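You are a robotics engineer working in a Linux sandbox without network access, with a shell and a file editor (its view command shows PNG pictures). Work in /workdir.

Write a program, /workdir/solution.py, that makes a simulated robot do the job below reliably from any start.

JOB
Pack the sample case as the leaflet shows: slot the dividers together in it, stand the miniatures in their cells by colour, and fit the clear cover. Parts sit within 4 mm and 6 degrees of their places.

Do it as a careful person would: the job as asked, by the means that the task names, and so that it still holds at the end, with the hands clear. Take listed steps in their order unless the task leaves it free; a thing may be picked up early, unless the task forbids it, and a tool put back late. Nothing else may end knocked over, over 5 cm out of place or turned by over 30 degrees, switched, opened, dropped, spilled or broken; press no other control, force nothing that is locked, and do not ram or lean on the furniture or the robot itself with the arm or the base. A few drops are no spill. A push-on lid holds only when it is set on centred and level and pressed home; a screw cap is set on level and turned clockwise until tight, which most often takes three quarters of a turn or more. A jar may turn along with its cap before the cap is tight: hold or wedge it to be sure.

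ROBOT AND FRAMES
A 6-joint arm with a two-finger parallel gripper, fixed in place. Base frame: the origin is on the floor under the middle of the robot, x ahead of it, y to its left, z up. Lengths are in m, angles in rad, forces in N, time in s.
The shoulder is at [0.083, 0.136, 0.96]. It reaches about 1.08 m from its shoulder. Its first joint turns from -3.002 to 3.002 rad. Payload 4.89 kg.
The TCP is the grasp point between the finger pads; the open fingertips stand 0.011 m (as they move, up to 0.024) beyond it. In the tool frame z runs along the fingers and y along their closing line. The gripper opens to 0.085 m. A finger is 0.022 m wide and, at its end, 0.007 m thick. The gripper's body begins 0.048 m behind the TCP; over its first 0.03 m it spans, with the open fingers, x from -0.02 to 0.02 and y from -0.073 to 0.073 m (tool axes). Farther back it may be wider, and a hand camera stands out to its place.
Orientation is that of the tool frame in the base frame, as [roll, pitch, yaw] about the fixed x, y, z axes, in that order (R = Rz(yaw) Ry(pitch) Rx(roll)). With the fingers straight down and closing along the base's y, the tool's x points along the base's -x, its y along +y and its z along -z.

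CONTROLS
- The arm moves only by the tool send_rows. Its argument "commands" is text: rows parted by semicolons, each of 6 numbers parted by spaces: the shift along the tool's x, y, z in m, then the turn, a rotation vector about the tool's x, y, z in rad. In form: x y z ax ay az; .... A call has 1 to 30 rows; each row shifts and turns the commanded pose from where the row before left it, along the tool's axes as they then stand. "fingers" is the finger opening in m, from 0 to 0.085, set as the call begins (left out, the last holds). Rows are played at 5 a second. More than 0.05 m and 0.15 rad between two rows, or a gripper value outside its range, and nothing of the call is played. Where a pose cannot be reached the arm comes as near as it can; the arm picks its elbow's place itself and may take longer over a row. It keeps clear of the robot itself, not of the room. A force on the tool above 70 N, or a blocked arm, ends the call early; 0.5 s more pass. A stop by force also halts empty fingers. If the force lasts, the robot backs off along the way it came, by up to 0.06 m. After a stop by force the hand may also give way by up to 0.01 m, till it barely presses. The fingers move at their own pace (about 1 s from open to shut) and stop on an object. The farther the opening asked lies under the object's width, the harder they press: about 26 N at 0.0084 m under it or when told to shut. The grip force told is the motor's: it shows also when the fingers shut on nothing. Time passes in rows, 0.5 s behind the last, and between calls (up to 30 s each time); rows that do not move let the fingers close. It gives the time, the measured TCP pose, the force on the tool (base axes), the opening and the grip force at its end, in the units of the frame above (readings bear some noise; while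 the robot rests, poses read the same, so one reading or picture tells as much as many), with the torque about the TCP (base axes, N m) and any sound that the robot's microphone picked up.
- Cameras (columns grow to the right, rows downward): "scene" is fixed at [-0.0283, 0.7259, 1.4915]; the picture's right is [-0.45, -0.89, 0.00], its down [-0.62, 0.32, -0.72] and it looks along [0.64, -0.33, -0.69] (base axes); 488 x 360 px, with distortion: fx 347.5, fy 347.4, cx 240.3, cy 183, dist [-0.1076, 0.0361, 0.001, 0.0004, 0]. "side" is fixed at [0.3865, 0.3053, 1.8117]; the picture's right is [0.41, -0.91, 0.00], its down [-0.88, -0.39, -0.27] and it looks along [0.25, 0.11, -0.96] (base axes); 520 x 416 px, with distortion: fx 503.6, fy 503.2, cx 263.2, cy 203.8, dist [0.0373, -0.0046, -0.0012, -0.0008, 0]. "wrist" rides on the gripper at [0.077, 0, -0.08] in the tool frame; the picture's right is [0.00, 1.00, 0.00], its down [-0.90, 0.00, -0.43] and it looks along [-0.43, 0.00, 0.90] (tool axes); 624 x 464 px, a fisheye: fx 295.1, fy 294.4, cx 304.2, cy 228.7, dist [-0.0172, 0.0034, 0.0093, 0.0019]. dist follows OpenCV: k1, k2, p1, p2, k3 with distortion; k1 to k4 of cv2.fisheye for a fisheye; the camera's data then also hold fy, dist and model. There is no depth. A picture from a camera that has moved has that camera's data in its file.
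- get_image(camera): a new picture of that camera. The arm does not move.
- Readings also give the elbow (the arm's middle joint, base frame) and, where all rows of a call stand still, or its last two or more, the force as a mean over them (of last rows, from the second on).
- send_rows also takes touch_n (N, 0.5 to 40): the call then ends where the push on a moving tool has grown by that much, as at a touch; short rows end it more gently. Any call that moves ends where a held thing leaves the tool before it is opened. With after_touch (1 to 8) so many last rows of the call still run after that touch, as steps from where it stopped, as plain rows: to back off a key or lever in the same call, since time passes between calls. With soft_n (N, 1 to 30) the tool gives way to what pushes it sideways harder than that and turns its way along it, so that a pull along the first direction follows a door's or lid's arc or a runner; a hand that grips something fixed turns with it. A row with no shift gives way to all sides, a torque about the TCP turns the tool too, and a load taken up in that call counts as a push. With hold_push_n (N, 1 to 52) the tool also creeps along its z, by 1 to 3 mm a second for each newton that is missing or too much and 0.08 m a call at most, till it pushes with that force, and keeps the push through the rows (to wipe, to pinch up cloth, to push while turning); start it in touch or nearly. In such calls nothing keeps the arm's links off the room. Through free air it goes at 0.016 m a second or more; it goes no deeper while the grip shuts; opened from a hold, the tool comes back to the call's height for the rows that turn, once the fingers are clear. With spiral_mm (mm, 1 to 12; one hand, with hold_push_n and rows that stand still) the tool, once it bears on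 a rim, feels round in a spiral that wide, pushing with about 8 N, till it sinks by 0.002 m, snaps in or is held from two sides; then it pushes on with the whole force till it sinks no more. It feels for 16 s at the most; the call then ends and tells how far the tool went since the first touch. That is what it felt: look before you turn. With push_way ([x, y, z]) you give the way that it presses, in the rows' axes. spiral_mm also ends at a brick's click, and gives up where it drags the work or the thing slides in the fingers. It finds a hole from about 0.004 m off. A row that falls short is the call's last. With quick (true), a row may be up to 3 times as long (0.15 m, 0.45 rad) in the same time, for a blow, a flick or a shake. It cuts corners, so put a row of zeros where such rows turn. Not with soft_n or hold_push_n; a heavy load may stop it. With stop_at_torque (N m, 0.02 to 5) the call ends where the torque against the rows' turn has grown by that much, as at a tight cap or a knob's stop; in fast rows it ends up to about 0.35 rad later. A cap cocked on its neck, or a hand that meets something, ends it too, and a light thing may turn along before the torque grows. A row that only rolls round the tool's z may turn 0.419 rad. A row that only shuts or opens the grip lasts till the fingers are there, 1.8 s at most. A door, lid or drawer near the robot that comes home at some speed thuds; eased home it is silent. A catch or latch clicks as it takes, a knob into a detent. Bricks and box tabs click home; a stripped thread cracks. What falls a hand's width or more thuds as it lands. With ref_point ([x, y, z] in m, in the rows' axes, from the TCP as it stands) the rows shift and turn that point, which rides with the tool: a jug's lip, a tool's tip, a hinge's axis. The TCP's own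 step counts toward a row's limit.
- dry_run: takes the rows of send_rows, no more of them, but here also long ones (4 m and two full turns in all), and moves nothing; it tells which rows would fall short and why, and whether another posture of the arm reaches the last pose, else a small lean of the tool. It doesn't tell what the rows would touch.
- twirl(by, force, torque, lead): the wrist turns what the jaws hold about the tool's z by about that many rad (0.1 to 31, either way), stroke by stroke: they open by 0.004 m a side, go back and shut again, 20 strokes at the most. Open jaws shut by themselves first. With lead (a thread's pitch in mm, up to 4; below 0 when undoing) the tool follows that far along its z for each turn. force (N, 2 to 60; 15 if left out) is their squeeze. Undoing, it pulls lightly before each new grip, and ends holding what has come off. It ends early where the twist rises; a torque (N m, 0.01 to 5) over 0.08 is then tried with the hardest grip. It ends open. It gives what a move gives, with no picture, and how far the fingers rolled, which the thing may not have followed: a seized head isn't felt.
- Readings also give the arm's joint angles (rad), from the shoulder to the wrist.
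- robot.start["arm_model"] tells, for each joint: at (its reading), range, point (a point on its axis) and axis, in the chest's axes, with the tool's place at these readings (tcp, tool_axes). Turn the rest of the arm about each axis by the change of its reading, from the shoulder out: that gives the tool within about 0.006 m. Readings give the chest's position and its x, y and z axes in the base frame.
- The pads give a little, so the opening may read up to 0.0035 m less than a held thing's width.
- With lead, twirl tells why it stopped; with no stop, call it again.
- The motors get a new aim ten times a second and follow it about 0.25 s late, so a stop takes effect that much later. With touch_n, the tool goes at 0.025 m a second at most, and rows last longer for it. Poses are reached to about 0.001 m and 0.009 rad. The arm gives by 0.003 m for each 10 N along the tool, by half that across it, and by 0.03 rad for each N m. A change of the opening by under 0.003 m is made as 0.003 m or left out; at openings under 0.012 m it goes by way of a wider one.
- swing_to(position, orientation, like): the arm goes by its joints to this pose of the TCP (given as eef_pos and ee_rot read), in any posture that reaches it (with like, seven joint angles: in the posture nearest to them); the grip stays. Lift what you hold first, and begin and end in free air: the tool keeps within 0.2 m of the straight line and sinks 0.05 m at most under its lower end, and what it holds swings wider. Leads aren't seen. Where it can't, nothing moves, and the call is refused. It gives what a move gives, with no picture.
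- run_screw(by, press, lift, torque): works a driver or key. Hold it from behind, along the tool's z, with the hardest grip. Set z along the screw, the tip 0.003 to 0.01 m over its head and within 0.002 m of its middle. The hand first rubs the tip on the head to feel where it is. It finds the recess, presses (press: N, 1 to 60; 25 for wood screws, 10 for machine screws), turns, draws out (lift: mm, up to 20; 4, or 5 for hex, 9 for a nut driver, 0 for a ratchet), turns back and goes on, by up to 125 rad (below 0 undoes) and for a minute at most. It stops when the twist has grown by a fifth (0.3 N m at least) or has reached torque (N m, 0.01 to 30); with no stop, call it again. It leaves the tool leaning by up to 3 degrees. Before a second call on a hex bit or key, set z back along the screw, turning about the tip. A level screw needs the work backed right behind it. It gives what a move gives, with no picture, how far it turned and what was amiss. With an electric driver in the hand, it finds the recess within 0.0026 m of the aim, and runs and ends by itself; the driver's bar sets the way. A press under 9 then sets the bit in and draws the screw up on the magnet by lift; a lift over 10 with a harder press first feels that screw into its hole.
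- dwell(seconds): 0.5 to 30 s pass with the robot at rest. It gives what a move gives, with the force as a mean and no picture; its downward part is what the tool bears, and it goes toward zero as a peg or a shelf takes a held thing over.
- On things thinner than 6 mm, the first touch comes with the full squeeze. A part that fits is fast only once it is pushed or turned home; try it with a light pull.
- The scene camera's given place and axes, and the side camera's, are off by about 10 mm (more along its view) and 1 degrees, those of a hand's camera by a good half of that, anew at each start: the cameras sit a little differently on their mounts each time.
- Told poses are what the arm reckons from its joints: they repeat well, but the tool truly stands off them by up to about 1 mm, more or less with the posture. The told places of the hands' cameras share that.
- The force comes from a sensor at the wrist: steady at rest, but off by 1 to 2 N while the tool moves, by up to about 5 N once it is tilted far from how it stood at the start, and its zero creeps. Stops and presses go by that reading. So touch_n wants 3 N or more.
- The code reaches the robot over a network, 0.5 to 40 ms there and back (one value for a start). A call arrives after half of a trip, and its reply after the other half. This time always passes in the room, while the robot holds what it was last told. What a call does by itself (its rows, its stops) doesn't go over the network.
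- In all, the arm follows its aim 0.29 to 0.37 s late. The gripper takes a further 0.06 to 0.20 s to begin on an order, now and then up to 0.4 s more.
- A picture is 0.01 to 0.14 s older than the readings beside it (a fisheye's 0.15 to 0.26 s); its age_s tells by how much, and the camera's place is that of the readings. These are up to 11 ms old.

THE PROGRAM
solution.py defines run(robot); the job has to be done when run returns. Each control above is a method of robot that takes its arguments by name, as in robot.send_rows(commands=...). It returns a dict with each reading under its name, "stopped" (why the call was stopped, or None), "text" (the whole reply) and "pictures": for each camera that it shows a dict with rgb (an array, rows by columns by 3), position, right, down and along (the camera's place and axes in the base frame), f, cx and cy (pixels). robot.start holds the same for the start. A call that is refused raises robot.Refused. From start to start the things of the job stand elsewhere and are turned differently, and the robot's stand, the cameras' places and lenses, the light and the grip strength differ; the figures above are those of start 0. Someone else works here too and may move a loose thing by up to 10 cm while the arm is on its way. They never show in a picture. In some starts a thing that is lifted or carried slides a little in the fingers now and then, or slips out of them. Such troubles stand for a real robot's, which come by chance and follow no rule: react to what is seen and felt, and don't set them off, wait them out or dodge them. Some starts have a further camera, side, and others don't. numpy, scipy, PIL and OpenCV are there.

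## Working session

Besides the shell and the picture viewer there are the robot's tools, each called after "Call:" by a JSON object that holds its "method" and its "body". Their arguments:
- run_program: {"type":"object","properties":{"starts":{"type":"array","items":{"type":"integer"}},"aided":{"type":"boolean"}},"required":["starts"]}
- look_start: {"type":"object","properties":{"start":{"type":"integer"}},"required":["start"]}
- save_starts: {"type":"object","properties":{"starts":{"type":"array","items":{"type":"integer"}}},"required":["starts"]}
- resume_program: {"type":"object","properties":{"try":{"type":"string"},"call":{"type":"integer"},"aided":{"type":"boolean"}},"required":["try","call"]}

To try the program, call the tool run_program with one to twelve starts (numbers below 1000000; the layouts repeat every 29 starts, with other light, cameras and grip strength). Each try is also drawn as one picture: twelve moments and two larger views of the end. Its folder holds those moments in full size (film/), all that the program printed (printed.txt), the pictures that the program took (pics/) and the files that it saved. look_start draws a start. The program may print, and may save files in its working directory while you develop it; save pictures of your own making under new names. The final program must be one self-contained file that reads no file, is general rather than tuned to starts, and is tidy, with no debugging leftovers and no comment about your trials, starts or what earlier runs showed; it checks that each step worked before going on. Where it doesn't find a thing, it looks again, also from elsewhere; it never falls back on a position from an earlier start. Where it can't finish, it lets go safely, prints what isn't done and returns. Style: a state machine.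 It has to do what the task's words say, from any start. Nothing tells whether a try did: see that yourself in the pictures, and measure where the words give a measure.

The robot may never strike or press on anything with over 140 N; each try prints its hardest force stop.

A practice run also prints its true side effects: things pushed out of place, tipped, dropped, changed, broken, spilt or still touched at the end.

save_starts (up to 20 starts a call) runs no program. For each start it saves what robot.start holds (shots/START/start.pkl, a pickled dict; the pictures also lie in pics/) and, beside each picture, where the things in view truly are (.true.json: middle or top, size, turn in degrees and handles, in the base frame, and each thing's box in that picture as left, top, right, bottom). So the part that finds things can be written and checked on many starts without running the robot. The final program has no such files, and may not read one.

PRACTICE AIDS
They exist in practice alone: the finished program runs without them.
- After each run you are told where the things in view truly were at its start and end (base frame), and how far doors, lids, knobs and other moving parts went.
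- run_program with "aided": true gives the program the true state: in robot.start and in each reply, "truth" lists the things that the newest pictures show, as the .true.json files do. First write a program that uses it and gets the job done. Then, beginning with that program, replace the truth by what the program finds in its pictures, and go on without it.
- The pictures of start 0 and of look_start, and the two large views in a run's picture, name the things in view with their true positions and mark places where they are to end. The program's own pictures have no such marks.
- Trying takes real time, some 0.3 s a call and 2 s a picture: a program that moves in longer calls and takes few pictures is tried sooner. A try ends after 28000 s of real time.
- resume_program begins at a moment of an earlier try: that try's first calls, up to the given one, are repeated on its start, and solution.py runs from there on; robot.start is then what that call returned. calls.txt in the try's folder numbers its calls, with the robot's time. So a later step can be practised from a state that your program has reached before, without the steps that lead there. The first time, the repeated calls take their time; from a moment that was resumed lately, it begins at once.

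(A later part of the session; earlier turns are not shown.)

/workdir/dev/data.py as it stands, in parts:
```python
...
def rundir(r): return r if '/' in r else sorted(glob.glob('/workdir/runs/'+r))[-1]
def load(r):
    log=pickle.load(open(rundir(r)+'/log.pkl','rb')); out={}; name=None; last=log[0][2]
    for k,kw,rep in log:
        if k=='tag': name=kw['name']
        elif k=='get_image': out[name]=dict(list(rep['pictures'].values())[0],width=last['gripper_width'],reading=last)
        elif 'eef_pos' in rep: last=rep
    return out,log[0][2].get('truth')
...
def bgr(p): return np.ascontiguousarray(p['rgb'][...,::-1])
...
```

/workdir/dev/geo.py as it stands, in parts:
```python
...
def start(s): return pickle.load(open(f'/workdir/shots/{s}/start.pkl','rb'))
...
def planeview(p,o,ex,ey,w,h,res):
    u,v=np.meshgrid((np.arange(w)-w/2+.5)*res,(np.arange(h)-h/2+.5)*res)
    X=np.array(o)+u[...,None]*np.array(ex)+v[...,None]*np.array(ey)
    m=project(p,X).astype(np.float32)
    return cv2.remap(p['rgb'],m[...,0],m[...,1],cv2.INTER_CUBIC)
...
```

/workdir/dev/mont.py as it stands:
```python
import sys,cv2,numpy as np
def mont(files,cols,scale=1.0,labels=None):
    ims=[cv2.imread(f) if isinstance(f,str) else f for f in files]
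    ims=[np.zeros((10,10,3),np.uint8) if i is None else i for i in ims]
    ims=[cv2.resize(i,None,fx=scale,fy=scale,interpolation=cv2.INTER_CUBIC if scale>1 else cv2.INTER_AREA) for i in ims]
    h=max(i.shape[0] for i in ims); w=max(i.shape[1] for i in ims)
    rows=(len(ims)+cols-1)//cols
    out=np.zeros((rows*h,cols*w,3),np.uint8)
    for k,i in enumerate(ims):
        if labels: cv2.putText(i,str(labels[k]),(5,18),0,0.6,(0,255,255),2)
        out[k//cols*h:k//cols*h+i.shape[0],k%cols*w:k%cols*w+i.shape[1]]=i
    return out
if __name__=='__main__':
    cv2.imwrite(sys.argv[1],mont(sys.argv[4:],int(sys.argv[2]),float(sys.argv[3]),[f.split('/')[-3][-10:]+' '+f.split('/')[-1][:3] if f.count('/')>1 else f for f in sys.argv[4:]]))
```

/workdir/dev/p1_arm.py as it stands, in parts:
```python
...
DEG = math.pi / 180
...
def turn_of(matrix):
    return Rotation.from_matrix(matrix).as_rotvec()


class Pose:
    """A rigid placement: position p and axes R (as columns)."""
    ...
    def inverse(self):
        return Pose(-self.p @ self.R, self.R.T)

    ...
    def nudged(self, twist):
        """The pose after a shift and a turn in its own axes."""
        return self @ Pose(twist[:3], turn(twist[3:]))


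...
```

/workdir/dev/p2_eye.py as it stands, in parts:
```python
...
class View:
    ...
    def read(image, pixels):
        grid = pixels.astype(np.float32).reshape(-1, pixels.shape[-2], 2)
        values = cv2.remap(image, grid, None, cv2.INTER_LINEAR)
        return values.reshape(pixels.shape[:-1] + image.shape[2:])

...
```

View /workdir/tmp/a.png

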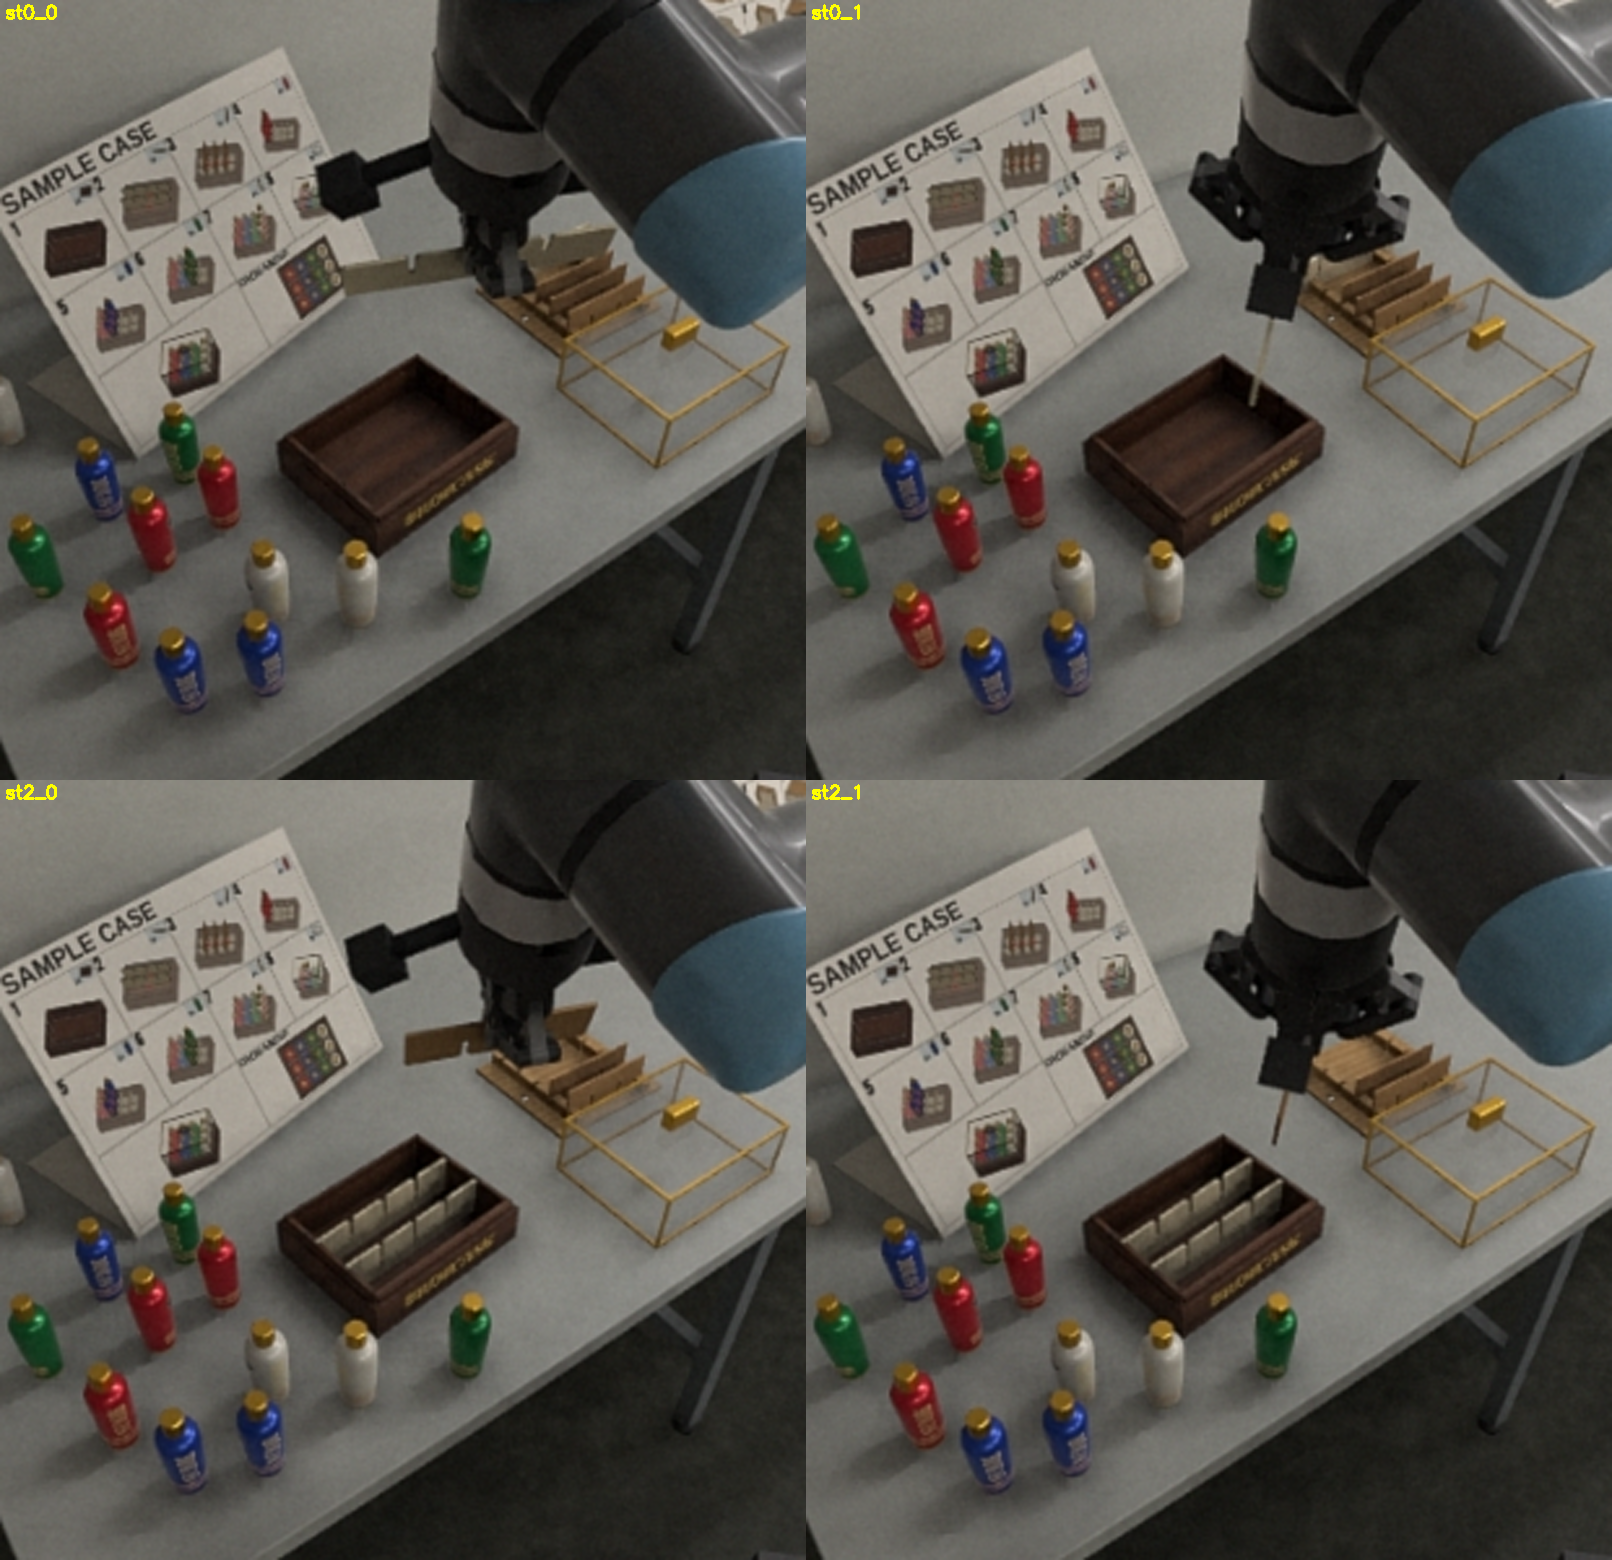

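```bash
cd /workdir/dev; cat > t5.py <<'E'
from data import *
exec(open('p1_arm.py').read())
for r in ('007_start22','007_start12'):
    log=pickle.load(open(rundir(r)+'/log.pkl','rb'))
    def P(r): return Pose(r['eef_pos'],Rotation.from_euler('xyz',r['ee_rot']).as_matrix())
    c=P(log[0][2]); k=0
    for name,kw,rep in log[1:]:
        if name!='send_rows': continue
        rows=[np.array(x.split(),float) for x in kw['commands'].split(';')]
        for x in rows: c=c.nudged(x)
        m=P(rep); e=c.inverse()@m
        print(len(rows),'%5.1f %5.1f'%(np.linalg.norm(rows[0][:3])*1e3,np.linalg.norm(rows[0][3:])*1e3),e.p*1e3,turn_of(e.R)*1e3,rep['ee_rot'],kw.get('touch_n',''),(rep['stopped'] or '')[:30])
        if rep['stopped']: c=m; k+=1
        if k==2: break
E
python3 t5.py
```

```text
11  43.9  83.5 [0.09 0.72 0.3 ] [ 0.41 -0.   -0.1 ] [3.142, 0.0, -2.391]  
14   4.3 130.9 [-0.14  0.59  0.32] [ 1.59 -1.59  1.59] [-3.14, 0.002, -0.822]  
17   4.5 110.2 [ 0.63 -0.18 -0.16] [ 0.47  2.   -2.25] [-3.138, 0.52, -2.386]  
9  20.6 124.2 [0.45 0.28 0.31] [ 1.49 -1.07 -4.01] [3.14, -0.346, -2.388]  
16   6.8 115.1 [-0.22 -0.15  0.33] [ 0.53  3.96 -3.99] [-3.14, -0.004, 2.321]  
9  40.6   7.1 [-0.11  0.17  0.36] [-1.22 -1.02 -1.8 ] [3.14, 0.005, 2.354]  
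4  22.9   2.6 [0.25 0.   0.56] [ 2.38  0.98 -2.13] [-3.138, -0.002, 2.355]  
3   0.5   4.1 [-0.11  0.56  0.65] [ 5.97  2.98 -2.46] [-3.138, -0.002, 2.355]  
3   0.7   4.1 [0.22 0.41 0.64] [ 4.37 -2.01 -2.8 ] [3.14, 0.005, 2.355]  
1   0.0   0.0 [0.15 0.34 0.74] [-2.62  3.   -2.78] [3.133, 0.0, 2.355]  
3   6.7   2.9 [0.36 0.22 0.62] [ 0.97  2.97 -2.13] [-3.138, 0.0, 2.354]  
3  36.6   1.2 [0.16 0.11 0.23] [ 0.38  2.98 -1.44] [3.141, 0.0, 2.354]  
11  19.4 139.0 [ 0.39 -0.09  0.62] [ 0.04  1.51 -1.15] [3.136, -0.001, -2.401]  
4  38.0   1.6 [ 0.57 -0.47 -0.08] [1.04 3.5  1.16] [3.134, -0.002, -2.403]  
3   0.8   3.2 [-0.12 -0.33  0.22] [-2.96 -0.53  3.42] [3.129, 0.004, -2.403]  
3   0.8   6.1 [0.48 0.05 0.82] [-0.97  0.52 -2.29] [3.135, -0.001, -2.395]  
3   1.3   5.7 [-0.31  0.35  0.67] [1.04 2.5  0.52] [3.135, -0.002, -2.403]  
3   0.9   4.0 [-0.49 -0.15  0.41] [3.03 4.48 3.33] [3.135, -0.002, -2.403]  
3   0.6   4.0 [-0.06  0.32  0.15] [-0.99  1.54 -1.9 ] [3.129, 0.003, -2.395]  
2   3.6   3.6 [-0.07  0.24  0.99] [ 0.02  5.52 -0.09] [3.134, -0.004, -2.402] 4 
2   3.6   2.2 [0.58 0.06 0.73] [ 1.02 -4.48  0.63] [3.134, 0.01, -2.401] 4 
5   3.3   2.0 [0.55 0.03 0.78] [ 3.01 -0.49  2.47] [3.135, -0.004, -2.402] 4 
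5   4.0   1.0 [ 0.88 -0.04 -0.88] [-1.98 -0.42 -3.75] [3.128, 0.0, -2.394] 4 stopped in row 5: the force on
1   0.0   0.0 [-0.69  0.45 -0.09] [0. 0. 0.] [3.128, 0.0, -2.394]  
4  29.1   4.0 [-0.5   0.29 -0.16] [2.   1.98 2.81] [3.135, -0.002, -2.403]  
2  34.9   2.0 [-0.24  0.33  0.45] [5.   1.96 5.6 ] [3.136, 0.0, -2.403]  
15  21.3 138.5 [-0.38 -0.19 -0.35] [ 0.63 -2.9   3.78] [3.14, -0.002, 2.358]  
4  22.6   1.7 [-0.59 -0.15 -0.46] [-0.96 -0.9   1.6 ] [3.14, -0.002, 2.358]  
3   0.2   3.4 [-0.68 -0.07 -0.67] [-2.55  1.11 -0.57] [3.14, -0.002, 2.358]  
3   0.2   3.4 [-0.7   0.08 -0.87] [ 3.07 -3.86  6.27] [-3.136, 0.005, 2.349]  
1   0.0   0.0 [-0.7   0.22 -0.87] [ 3.07 -3.86  6.27] [-3.136, 0.005, 2.349]  
2   9.9   5.1 [-0.01 -0.35 -0.08] [ 1.47 -1.88  4.09] [3.14, -0.002, 2.358]  
3  36.9   1.1 [-0.1   0.24 -0.68] [-0.12  0.13  1.91] [3.14, -0.002, 2.358]  
11  24.7 137.9 [-0.3   0.13  0.4 ] [2.87 3.91 2.85] [-3.133, 0.001, -2.409]  
4  37.5   2.5 [-0.96 -0.13  0.11] [-1.09  1.91  6.84] [-3.14, 0.007, -2.412]  
3   1.0   6.0 [-0.49  0.19 -0.21] [ 6.87 -0.09  1.82] [-3.128, 0.007, -2.403]  
3   0.6   9.6 [-0.75 -0.17  0.39] [ 2.89 -2.15  5.8 ] [-3.14, 0.007, -2.412]  
3   1.5  14.1 [-1.17 -0.03  0.1 ] [5.88 2.9  1.19] [-3.133, 0.0, -2.394]  
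3   0.5   7.4 [-1.31  0.26  0.02] [1.93 0.87 5.58] [-3.14, 0.007, -2.403]  
3   0.3   6.3 [-0.78 -0.47 -0.07] [-2.1  -1.12  1.98] [-3.14, 0.007, -2.395]  
2   3.6   2.9 [-1.07 -0.16  0.25] [-0.1   1.92  5.36] [-3.134, 0.002, -2.402] 4 
2   3.8   2.5 [-0.99 -0.1   0.06] [1.91 6.94 8.73] [-3.134, 0.0, -2.402] 4 
5   3.2   1.3 [-0.73 -0.    0.18] [ 4.92 -0.08  5.16] [-3.133, 0.012, -2.395] 4 
5   4.0   1.7 [-0.95  0.12 -1.21] [ 0.86 -0.13  0.59] [-3.14, 0.005, -2.394] 4 stopped in row 5: the force on
10  43.7 113.4 [-0.06  0.15 -0.6 ] [-1.59 -2.   -0.03] [3.14, 0.002, -2.234]  
14   4.4 130.9 [ 0.24 -0.14 -0.39] [ 0.41  2.41 -2.24] [3.14, -0.004, -0.661]  
17   4.5 110.6 [-0.49 -0.18 -0.33] [1.36 1.18 0.3 ] [3.14, 0.522, -2.238]  
9  20.6 124.4 [-0.11  0.04 -0.23] [-0.26 -0.87 -0.68] [3.14, -0.347, -2.232]  
16   6.8 115.0 [-0.21 -0.32 -0.09] [-2.47 -1.53  0.83] [3.14, 0.002, 2.477]  
12  40.4  15.1 [-0.7  -0.68 -0.61] [ 0.97  3.78 -2.99] [-3.138, -0.005, 2.36]  
3  44.8   6.6 [-0.16 -0.01 -0.65] [ 1.58 -3.22  3.57] [-3.141, 0.007, 2.351]  
3   0.8   9.6 [-0.7   0.2  -0.69] [-4.01 -3.21  1.12] [3.136, 0.0, 2.36]  
3   0.6   6.1 [-0.82 -0.57 -0.62] [-2.42  1.8  -1.32] [-3.14, -0.005, 2.36]  
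1   0.0   0.0 [-0.82 -0.43 -0.62] [-2.42  1.8  -1.32] [-3.14, -0.005, 2.36]  
3   6.7   1.9 [-0.07 -0.33 -0.25] [ 4.17 -0.21 -3.74] [-3.135, 0.002, 2.36]  
3  36.6   2.4 [-0.17 -0.35 -0.75] [-2.42  1.79  0.83] [3.135, -0.002, 2.353]  
20  43.2   0.0 [-53.81 110.61 130.04] [ 183.23   10.82 -158.92] [2.634, 0.084, 1.882]  
28  44.8  61.7 [-224.64  -90.    257.03] [ 50.25 340.47  92.14] [3.013, 0.433, 3.037]  
15  41.6  70.1 [-225.92   61.49  300.92] [241.38 245.72  62.32] [3.136, 0.007, 2.356]  
8  44.3  15.8 [-245.41   67.92  191.4 ] [211.33 276.15  66.5 ] [-3.137, -0.007, 2.478]  
4  38.7   2.5 [-223.9    51.53  187.63] [203.71 280.02  71.78] [3.136, -0.009, 2.478]  
3   0.4   9.0 [-223.37   52.48  188.01] [202.33 278.79  63.19] [-3.14, -0.002, 2.487]  
3   0.4   6.3 [-223.09   53.32  187.13] [210.98 281.58  66.7 ] [-3.133, -0.009, 2.478]  
3   1.6   8.1 [-222.09   51.2   188.84] [211.15 280.21  68.6 ] [-3.14, -0.004, 2.478]  
3   0.5   1.3 [-222.89   51.03  187.8 ] [210.99 279.31  69.59] [-3.14, -0.004, 2.478]  
3   0.9   1.3 [-222.88   50.52  187.84] [210.82 278.41  70.58] [-3.14, -0.004, 2.478]  
2   3.3   0.7 [-221.46   49.03  187.33] [209.66 277.47  71.71] [-3.141, -0.004, 2.478] 4 
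2   4.0   0.8 [-219.63   47.81  186.88] [206.85 276.08  67.63] [-3.142, -0.003, 2.483] 4 
4   3.9   1.2 [-215.44   46.27  184.97] [205.31 275.7   63.71] [-3.142, -0.005, 2.483] 4 
6   3.4   0.8 [-211.     44.91  177.42] [204.53 274.71  65.34] [3.141, -0.005, 2.477] 4 stopped in row 6: the force on
1   0.0   0.0 [ 0.   0.  -0.1] [-0.01 -0.    2.  ] [3.141, -0.005, 2.475]  
4  26.7   2.2 [-0.18 -0.38  0.13] [ 3.02  4.99 -3.12] [-3.137, -0.01, 2.484]  
2  34.7   3.9 [-0.22  0.08 -0.27] [1.84 4.98 0.77] [3.142, -0.005, 2.475]  
13  40.4  13.2 [-0.76 -0.5   1.53] [ 0.82  6.74 -3.03] [3.14, -0.002, 2.36]  
4  22.6   2.4 [-0.05 -0.23  1.69] [ 4.46 -0.27  1.88] [-3.138, 0.007, 2.351]  
3   0.5   9.3 [ 0.13 -0.01  1.65] [ 2.86 -0.24 -2.16] [3.14, 0.0, 2.36]  
3   0.3   4.4 [-0.32 -0.26  1.82] [ 1.26 -0.27  2.76] [3.14, 0.0, 2.351]  
1   0.0   0.0 [-0.32 -0.26  1.82] [7.44 4.74 2.76] [-3.137, -0.005, 2.351]  
3   6.7   2.8 [-0.36 -0.03  1.38] [ 5.83  6.78 -1.32] [3.14, -0.002, 2.36]  
3  36.3   1.6 [-0.48 -0.14  1.38] [ 5.29 -2.26  3.56] [3.141, 0.009, 2.351]  
9  41.8  13.7 [0.15 0.44 0.36] [ 2.51  5.41 -0.52] [-3.14, -0.012, 2.478]  
4  38.4   4.3 [0.23 0.49 0.02] [3.51 5.41 3.29] [-3.136, -0.005, 2.47]  
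3   0.5   4.0 [-0.12  0.73 -0.32] [ 4.5   5.41 -0.86] [-3.136, -0.005, 2.478]  
3   0.5   4.3 [-0.46  0.98 -0.65] [5.52 5.41 2.99] [-3.136, -0.005, 2.47]  
3   2.7  10.1 [0.38 1.04 0.22] [6.46 5.46 4.1 ] [-3.136, -0.005, 2.479]  
3   1.2   1.5 [0.39 0.24 0.11] [7.45 5.47 5.2 ] [-3.136, -0.005, 2.479]  
3   0.8   1.5 [0.44 0.8  0.4 ] [4.46 2.47 0.32] [-3.14, -0.002, 2.485]  
2   3.4   3.2 [-0.18  0.6   0.48] [ 1.46 -0.55  5.44] [-3.14, -0.002, 2.475] 4 
2   4.0   3.3 [-0.21  0.33 -5.54] [-1.54 -5.53  5.56] [-3.14, 0.0, 2.48] 4 stopped in row 2: the force on
```

```bash
cd /workdir/dev; cat > t5.py <<'E'
from data import *
exec(open('p1_arm.py').read())
np.set_printoptions(precision=1)
for r in ('007_start22',):
    log=pickle.load(open(rundir(r)+'/log.pkl','rb'))
    def P(r): return Pose(r['eef_pos'],Rotation.from_euler('xyz',r['ee_rot']).as_matrix())
    c=P(log[0][2]); k=0; print(c.p*1e3); c0=c
    for name,kw,rep in log[1:]:
        if name!='send_rows': continue
        rows=[np.array(x.split(),float) for x in kw['commands'].split(';')]
        for x in rows: c=c.nudged(x)
        m=P(rep); e=c.inverse()@m
        print(len(rows),c.p*1e3,m.p*1e3,np.round(turn_of(c.R@c0.R.T)/DEG,2).tolist(),np.round(turn_of(m.R@c0.R.T)/DEG,2).tolist(),(rep['stopped'] or '')[:10])
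        if rep['stopped']: c=m; k+=1
        if k==2: break
E
python3 t5.py
```

```text
[ 558.5   44.6 1010.5]
11 [604.1 418.2 890. ] [603.5 418.7 889.7] [0.09, 0.03, 43.03] [0.06, 0.03, 43.04] 
14 [552.3 419.6 890.3] [551.8 419.3 890. ] [0.07, 0.09, 133.03] [0.13, -0.06, 132.94] 
17 [538.6 357.  909.7] [538.3 356.4 909.5] [11.23, -28.48, 42.17] [11.14, -28.4, 42.3] 
9 [639.7 451.5 868.9] [639.1 451.3 868.8] [-7.27, 19.01, 42.5] [-7.29, 18.94, 42.74] 
16 [602.5 366.3 890.2] [602.5 366.  889.9] [0.03, -0.01, -47.21] [0.09, 0.22, -46.98] 
9 [794.9 308.4 836.2] [795.1 308.4 835.8] [0.02, -0.26, -45.19] [0.06, -0.34, -45.09] 
4 [794.4 308.3 790.5] [794.2 308.5 789.9] [0.04, 0.05, -45.16] [-0.06, 0.15, -45.03] 
3 [794.8 308.2 790.6] [795.3 308.5 790. ] [0.19, -0.14, -45.18] [-0.06, 0.15, -45.03] 
3 [794.2 308.  790.7] [794.3 308.5 790.1] [0.34, -0.33, -45.19] [0.06, -0.34, -45.03] 
1 [794.2 308.  790.7] [794.3 308.4 790. ] [0.34, -0.33, -45.19] [0.55, -0.23, -45.03] 
3 [794.5 308.1 810.8] [794.4 308.5 810.2] [-0.12, -0.14, -45.21] [-0.11, 0.05, -45.09] 
3 [794.4 308.1 920.6] [794.4 308.3 920.4] [0.07, -0.22, -45.17] [0.12, -0.05, -45.09] 
11 [591.8 375.5 919.6] [591.6 375.2 919. ] [0.41, 0.13, 42.4] [0.37, 0.21, 42.47] 
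4 [592.  375.8 843.6] [591.9 375.1 843.7] [0.59, 0.13, 42.42] [0.46, 0.3, 42.35] 
3 [591.8 376.2 842.9] [592.1 376.  842.7] [0.69, 0.05, 42.55] [0.86, 0.08, 42.35] 
3 [591.4 375.6 843.2] [591.  375.3 842.4] [0.38, 0.18, 42.68] [0.43, 0.23, 42.81] 
3 [591.9 375.8 842.1] [591.9 376.3 841.4] [0.51, 0.17, 42.38] [0.41, 0.28, 42.35] 
3 [591.5 375.1 841.9] [592.  375.3 841.5] [0.67, 0.1, 42.54] [0.41, 0.28, 42.35] 
3 [591.1 375.3 841.6] [590.9 375.6 841.5] [0.82, 0.03, 42.7] [0.84, 0.14, 42.81] 
2 [591.7 375.3 834.4] [591.6 375.5 833.4] [0.54, 0.11, 42.4] [0.42, 0.41, 42.41] 
2 [591.7 375.3 827.2] [591.2 375.  826.5] [0.67, -0.09, 42.51] [0.71, -0.35, 42.47] 
5 [591.9 375.9 811. ] [591.5 375.5 810.2] [0.52, 0.48, 42.55] [0.36, 0.39, 42.41] 
5 [591.9 375.9 791. ] [591.3 375.3 791.9] [0.71, 0.31, 42.65] [0.83, 0.32, 42.87] stopped in
1 [591.3 375.3 791.9] [591.5 376.1 792. ] [0.83, 0.32, 42.87] [0.83, 0.32, 42.87] 
4 [591.3 374.7 850.1] [591.5 375.3 850.3] [0.56, 0.22, 42.51] [0.41, 0.28, 42.35] 
2 [591.3 374.8 919.8] [591.3 375.2 919.4] [0.71, 0.15, 42.67] [0.39, 0.15, 42.35] 
15 [820.2 326.3 834.9] [820.3 325.9 835.2] [0.32, 0.18, -44.65] [0.22, 0.04, -44.86] 
4 [819.8 325.2 789.7] [820.1 324.7 790.2] [0.19, 0.11, -44.77] [0.22, 0.04, -44.86] 
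3 [819.7 325.2 789.6] [820.1 324.7 790.3] [0.05, 0.03, -44.9] [0.22, 0.04, -44.86] 
3 [819.5 325.2 789.4] [820.1 324.8 790.3] [-0.08, -0.04, -45.02] [-0.33, -0.18, -45.38] 
1 [819.5 325.2 789.4] [820.2 324.9 790.3] [-0.08, -0.04, -45.02] [-0.33, -0.18, -45.38] 
2 [819.3 325.  809.2] [819.1 324.7 809.3] [0.34, 0.11, -44.63] [0.22, 0.04, -44.86] 
3 [820.3 324.7 919.9] [820.5 324.8 920.6] [0.21, 0.03, -44.75] [0.22, 0.04, -44.86] 
11 [561.6 407.8 919.3] [561.7 408.1 918.9] [-0.12, -0.35, 42.17] [-0.36, -0.2, 42.01] 
4 [561.9 408.4 844.3] [562.7 409.  844.2] [0.13, -0.51, 42.23] [0.15, -0.38, 41.84] 
3 [561.2 407.8 844. ] [561.4 408.3 844.2] [-0.14, -0.49, 42.45] [-0.51, -0.64, 42.35] 
3 [561.7 407.9 843.7] [562.4 408.3 843.3] [0.26, -0.21, 42.17] [0.15, -0.38, 41.84] 
3 [561.4 407.8 842.2] [562.3 408.6 842.1] [0.0, -0.18, 42.94] [-0.38, -0.15, 42.87] 
3 [561.2 407.4 841.9] [562.  408.5 841.9] [0.27, -0.39, 42.67] [0.15, -0.38, 42.35] 
3 [561.3 407.1 841.8] [562.2 407.3 841.9] [0.01, -0.37, 42.92] [0.15, -0.38, 42.81] 
2 [561.2 408.  834.7] [562.1 408.6 834.5] [-0.25, -0.34, 42.72] [-0.29, -0.24, 42.41] 
2 [561.2 407.6 827.1] [562.  408.2 827. ] [-0.08, -0.46, 42.91] [-0.33, -0.13, 42.41] 
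5 [561.4 407.7 810.9] [561.9 408.2 810.7] [0.14, -0.69, 43.1] [-0.13, -0.81, 42.81] 
5 [561.5 407.8 791. ] [562.1 408.5 792.2] [0.15, -0.25, 42.9] [0.11, -0.27, 42.87] stopped in
```

```bash
cd /workdir/dev; cat x_data.py; cat > t5.py <<'E'
from data import *
P,T=load('006_start15'); print(list(P)); print(T[0]); print([t['name'] for t in T])
names=['s0','s1','s2','c0','r0','r1','k0','b0','b1','b2','b3','b4']
cv2.imwrite('../tmp/a.png',mont([bgr(P[n]) for n in names],3,1,names))
E
python3 t5.py
```

```text
def show(arm,name,goal=None):
    e='' if goal is None else 'err %s %s'%(((arm.pose.p-goal.p)*1e3).round(2),(turn_of(arm.pose.R@goal.R.T)*1e3).round(1))
    print(name,e,'F',arm.force,'w',arm.width,arm.squeeze,arm.stopped,file=open('notes.txt','a'))
def run(robot):
    robot=Recorder(robot)
    try: body(robot)
    finally: robot.dump()
def body(robot):
    arm=Arm(robot); T=robot.start['truth']; Z=0.74
    def pic(name,cam='wrist'):
        robot.tag(name); return robot.get_image(camera=cam)
    def view(name,c,R):
        g=drawn_in(Pose(np.array(c)-R@CAMERA_ON_HAND,R)); arm.move(g,rest=2); show(arm,name,g); return pic(name)
    sc=robot.start['pictures']['scene']; aim=sc['position']+sc['along']*(Z-sc['position'][2])/sc['along'][2]
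    az=bearing(aim-SHOULDER); r=math.hypot(*(aim-SHOULDER)[:2])
    for k,da in enumerate((-0.4,0,0.4)):
        view('s%d'%k,SHOULDER*[1,1,0]+heading(az+da)*(r-0.05)+UP*1.17,hand_axes(az+da,-5*DEG))
    case=[t for t in T if t['name']=='sample case'][0]; C=np.array(case['centre'])*[1,1,0]; az=bearing(C-SHOULDER); cy=case['yaw']*DEG
    a0=az+wrap(cy-az,math.pi/2)
    for k,(da,lean,side,back,h) in enumerate(((0,0,0,.04,.23),(90,0,0,.04,.23),(0,30,0,.16,.2),(0,-20,0,-.04,.23),(-90,0,0,.04,.23),(0,0,25,.04,.23))):
        R=hand_axes(a0+da*DEG,lean*DEG,side*DEG)
        view('c%d'%k,C-heading(a0+da*DEG)*back-heading(a0+da*DEG+math.pi/2)*side*0.004+UP*(Z+h),R)
    D=[t for t in T if 'divider' in t['name']]; D.sort(key=lambda t:t['centre'][0]+t['centre'][1])
    rc=np.mean([t['centre'] for t in D],0)*[1,1,0]; u=heading(-45*DEG); v=heading(45*DEG)
    view('r0',rc-v*0.12+UP*0.98,hand_axes(45*DEG,15*DEG))
    view('r1',rc-u*0.06-v*0.03+UP*0.96,hand_axes(-45*DEG,5*DEG,20*DEG))
    K=rc-v*0.2+u*0.02
    view('k0',K-u*0.04+UP*1.0,hand_axes(-45*DEG))
    arm.fingers(0.03)
    for k,t in enumerate([t for t in T if 'mini' in t['name']][::2]):
        P=np.array(t['centre'])*[1,1,0]; az=bearing(P-SHOULDER)
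        for lean in (0,10,20,-30,-40,-45):
            R=hand_axes(az+(0 if lean>=0 else 150*DEG),lean*DEG); g=Pose(P+UP*0.89,R)
            if reachable(g): break
        arm.move(drawn_in(g.at_height(0.95))); arm.move(g,rest=2); show(arm,'b%d %d'%(k,lean),g); pic('b%d'%k); arm.move(drawn_in(g.at_height(0.95)))
['s0', 's1', 's2', 'c0', 'c1', 'c2', 'c3', 'c4', 'c5', 'r0', 'r1', 'k0', 'b0', 'b1', 'b2', 'b3', 'b4']
{'name': 'sample case', 'centre': [0.648, 0.486, 0.767], 'size': [0.195, 0.151, 0.054], 'yaw': -44.0, 'tilt': 0, 'foot_top_z': [0.74, 0.794]}
['sample case', 'long divider', 'long divider', 'short divider', 'short divider', 'short divider', 'red miniature', 'red miniature', 'red miniature', 'blue miniature', 'blue miniature', 'blue miniature', 'green miniature', 'green miniature', 'green miniature', 'white miniature']
```

View /workdir/tmp/a.png

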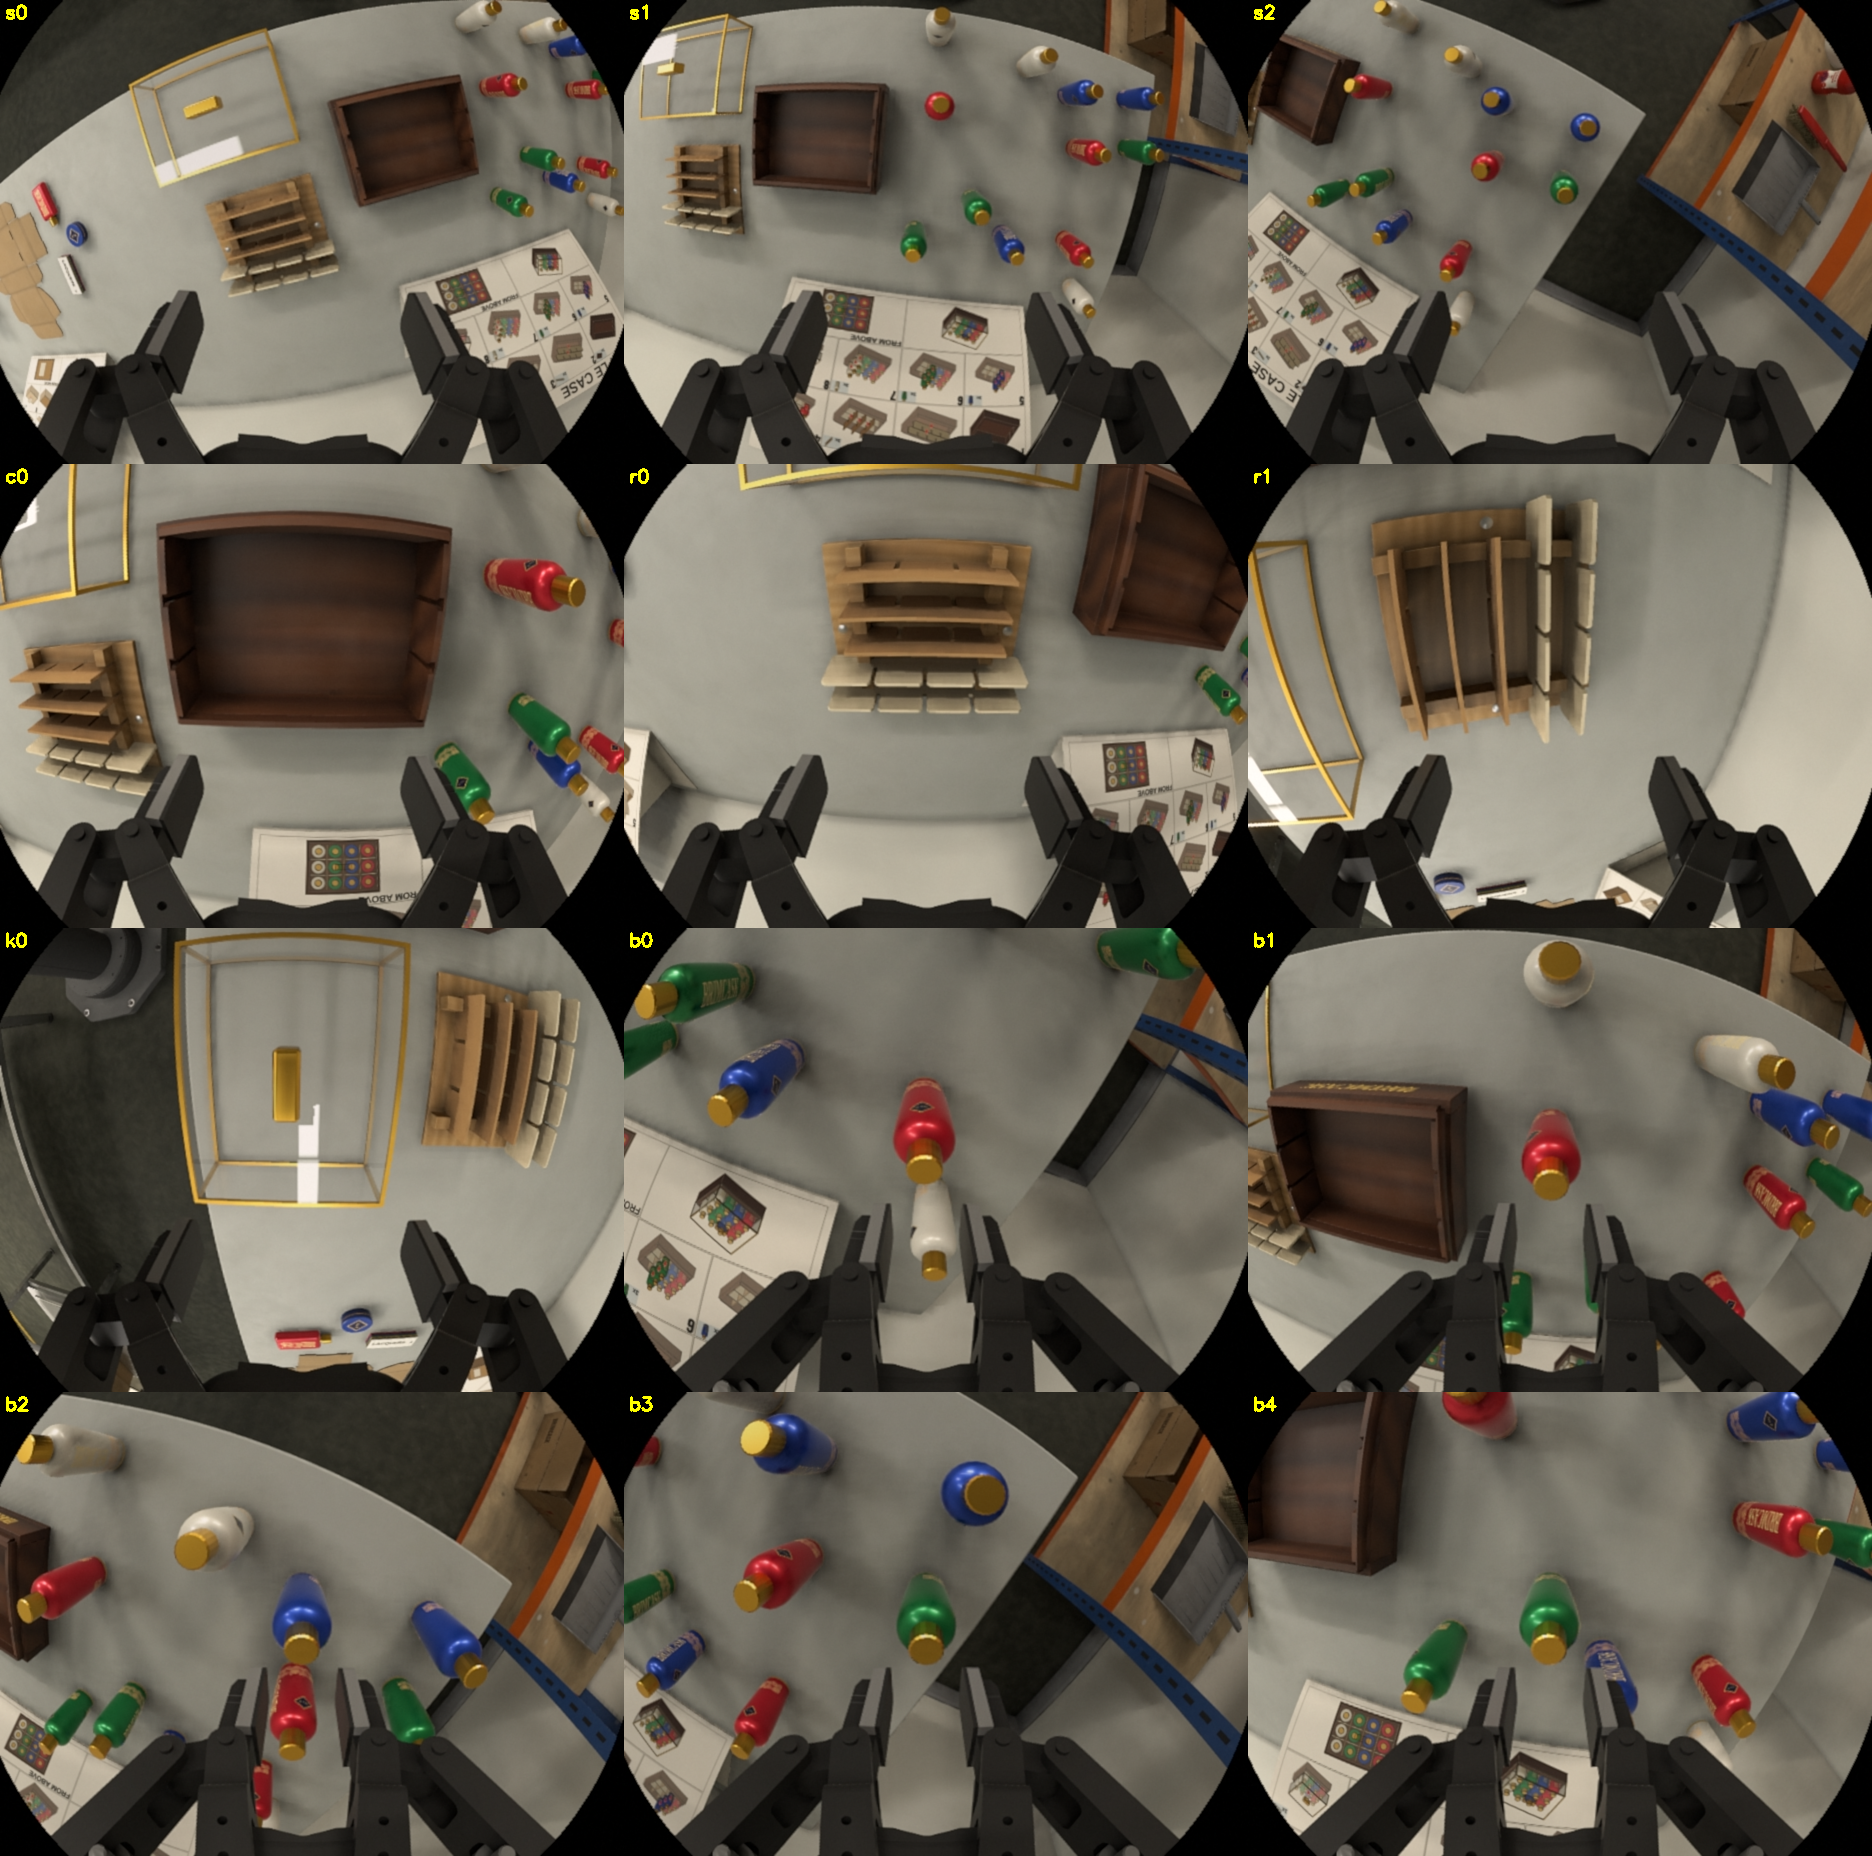

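```bash
cd /workdir/dev; cat > t5.py <<'E'
from data import *
import geo
exec(open('p1_arm.py').read()); exec(open('p2_eye.py').read())
ims=[]
for s in (0,3,5,8,12,17):
    S=geo.start(s); p=S['pictures']['scene']
    H=Pose(S['eef_pos'],Rotation.from_euler('xyz',S['ee_rot']).as_matrix())
    im=geo.planeview(p,H([0,0,-0.1]),H.R[:,0],H.R[:,2],560,600,0.0005)
    im=np.clip(im.astype(float)**0.6*9,0,255).astype(np.uint8)[...,::-1].copy()
    for k in range(-14,15,2):
        for yy in (0,300,500): cv2.line(im,(280+k*20,yy),(280+k*20,yy+(8 if k else 25)),(0,255,255),1)
        for xx in (0,280): cv2.line(im,(xx,500+k*20-200),(xx+(8 if k!=10 else 25),500+k*20-200),(0,255,255),1)
    ims.append(im); print(s,H.inverse()(p['position']))
cv2.imwrite('../tmp/a.png',mont(ims,3,1))
E
python3 t5.py
```

```text
0 [ 0.64  0.68 -0.45]
3 [ 0.55  0.73 -0.46]
5 [ 0.55  0.18 -0.61]
8 [-0.42 -0.4  -0.36]
12 [ 0.72  0.16 -0.4 ]
17 [ 0.56  0.33 -0.51]
```

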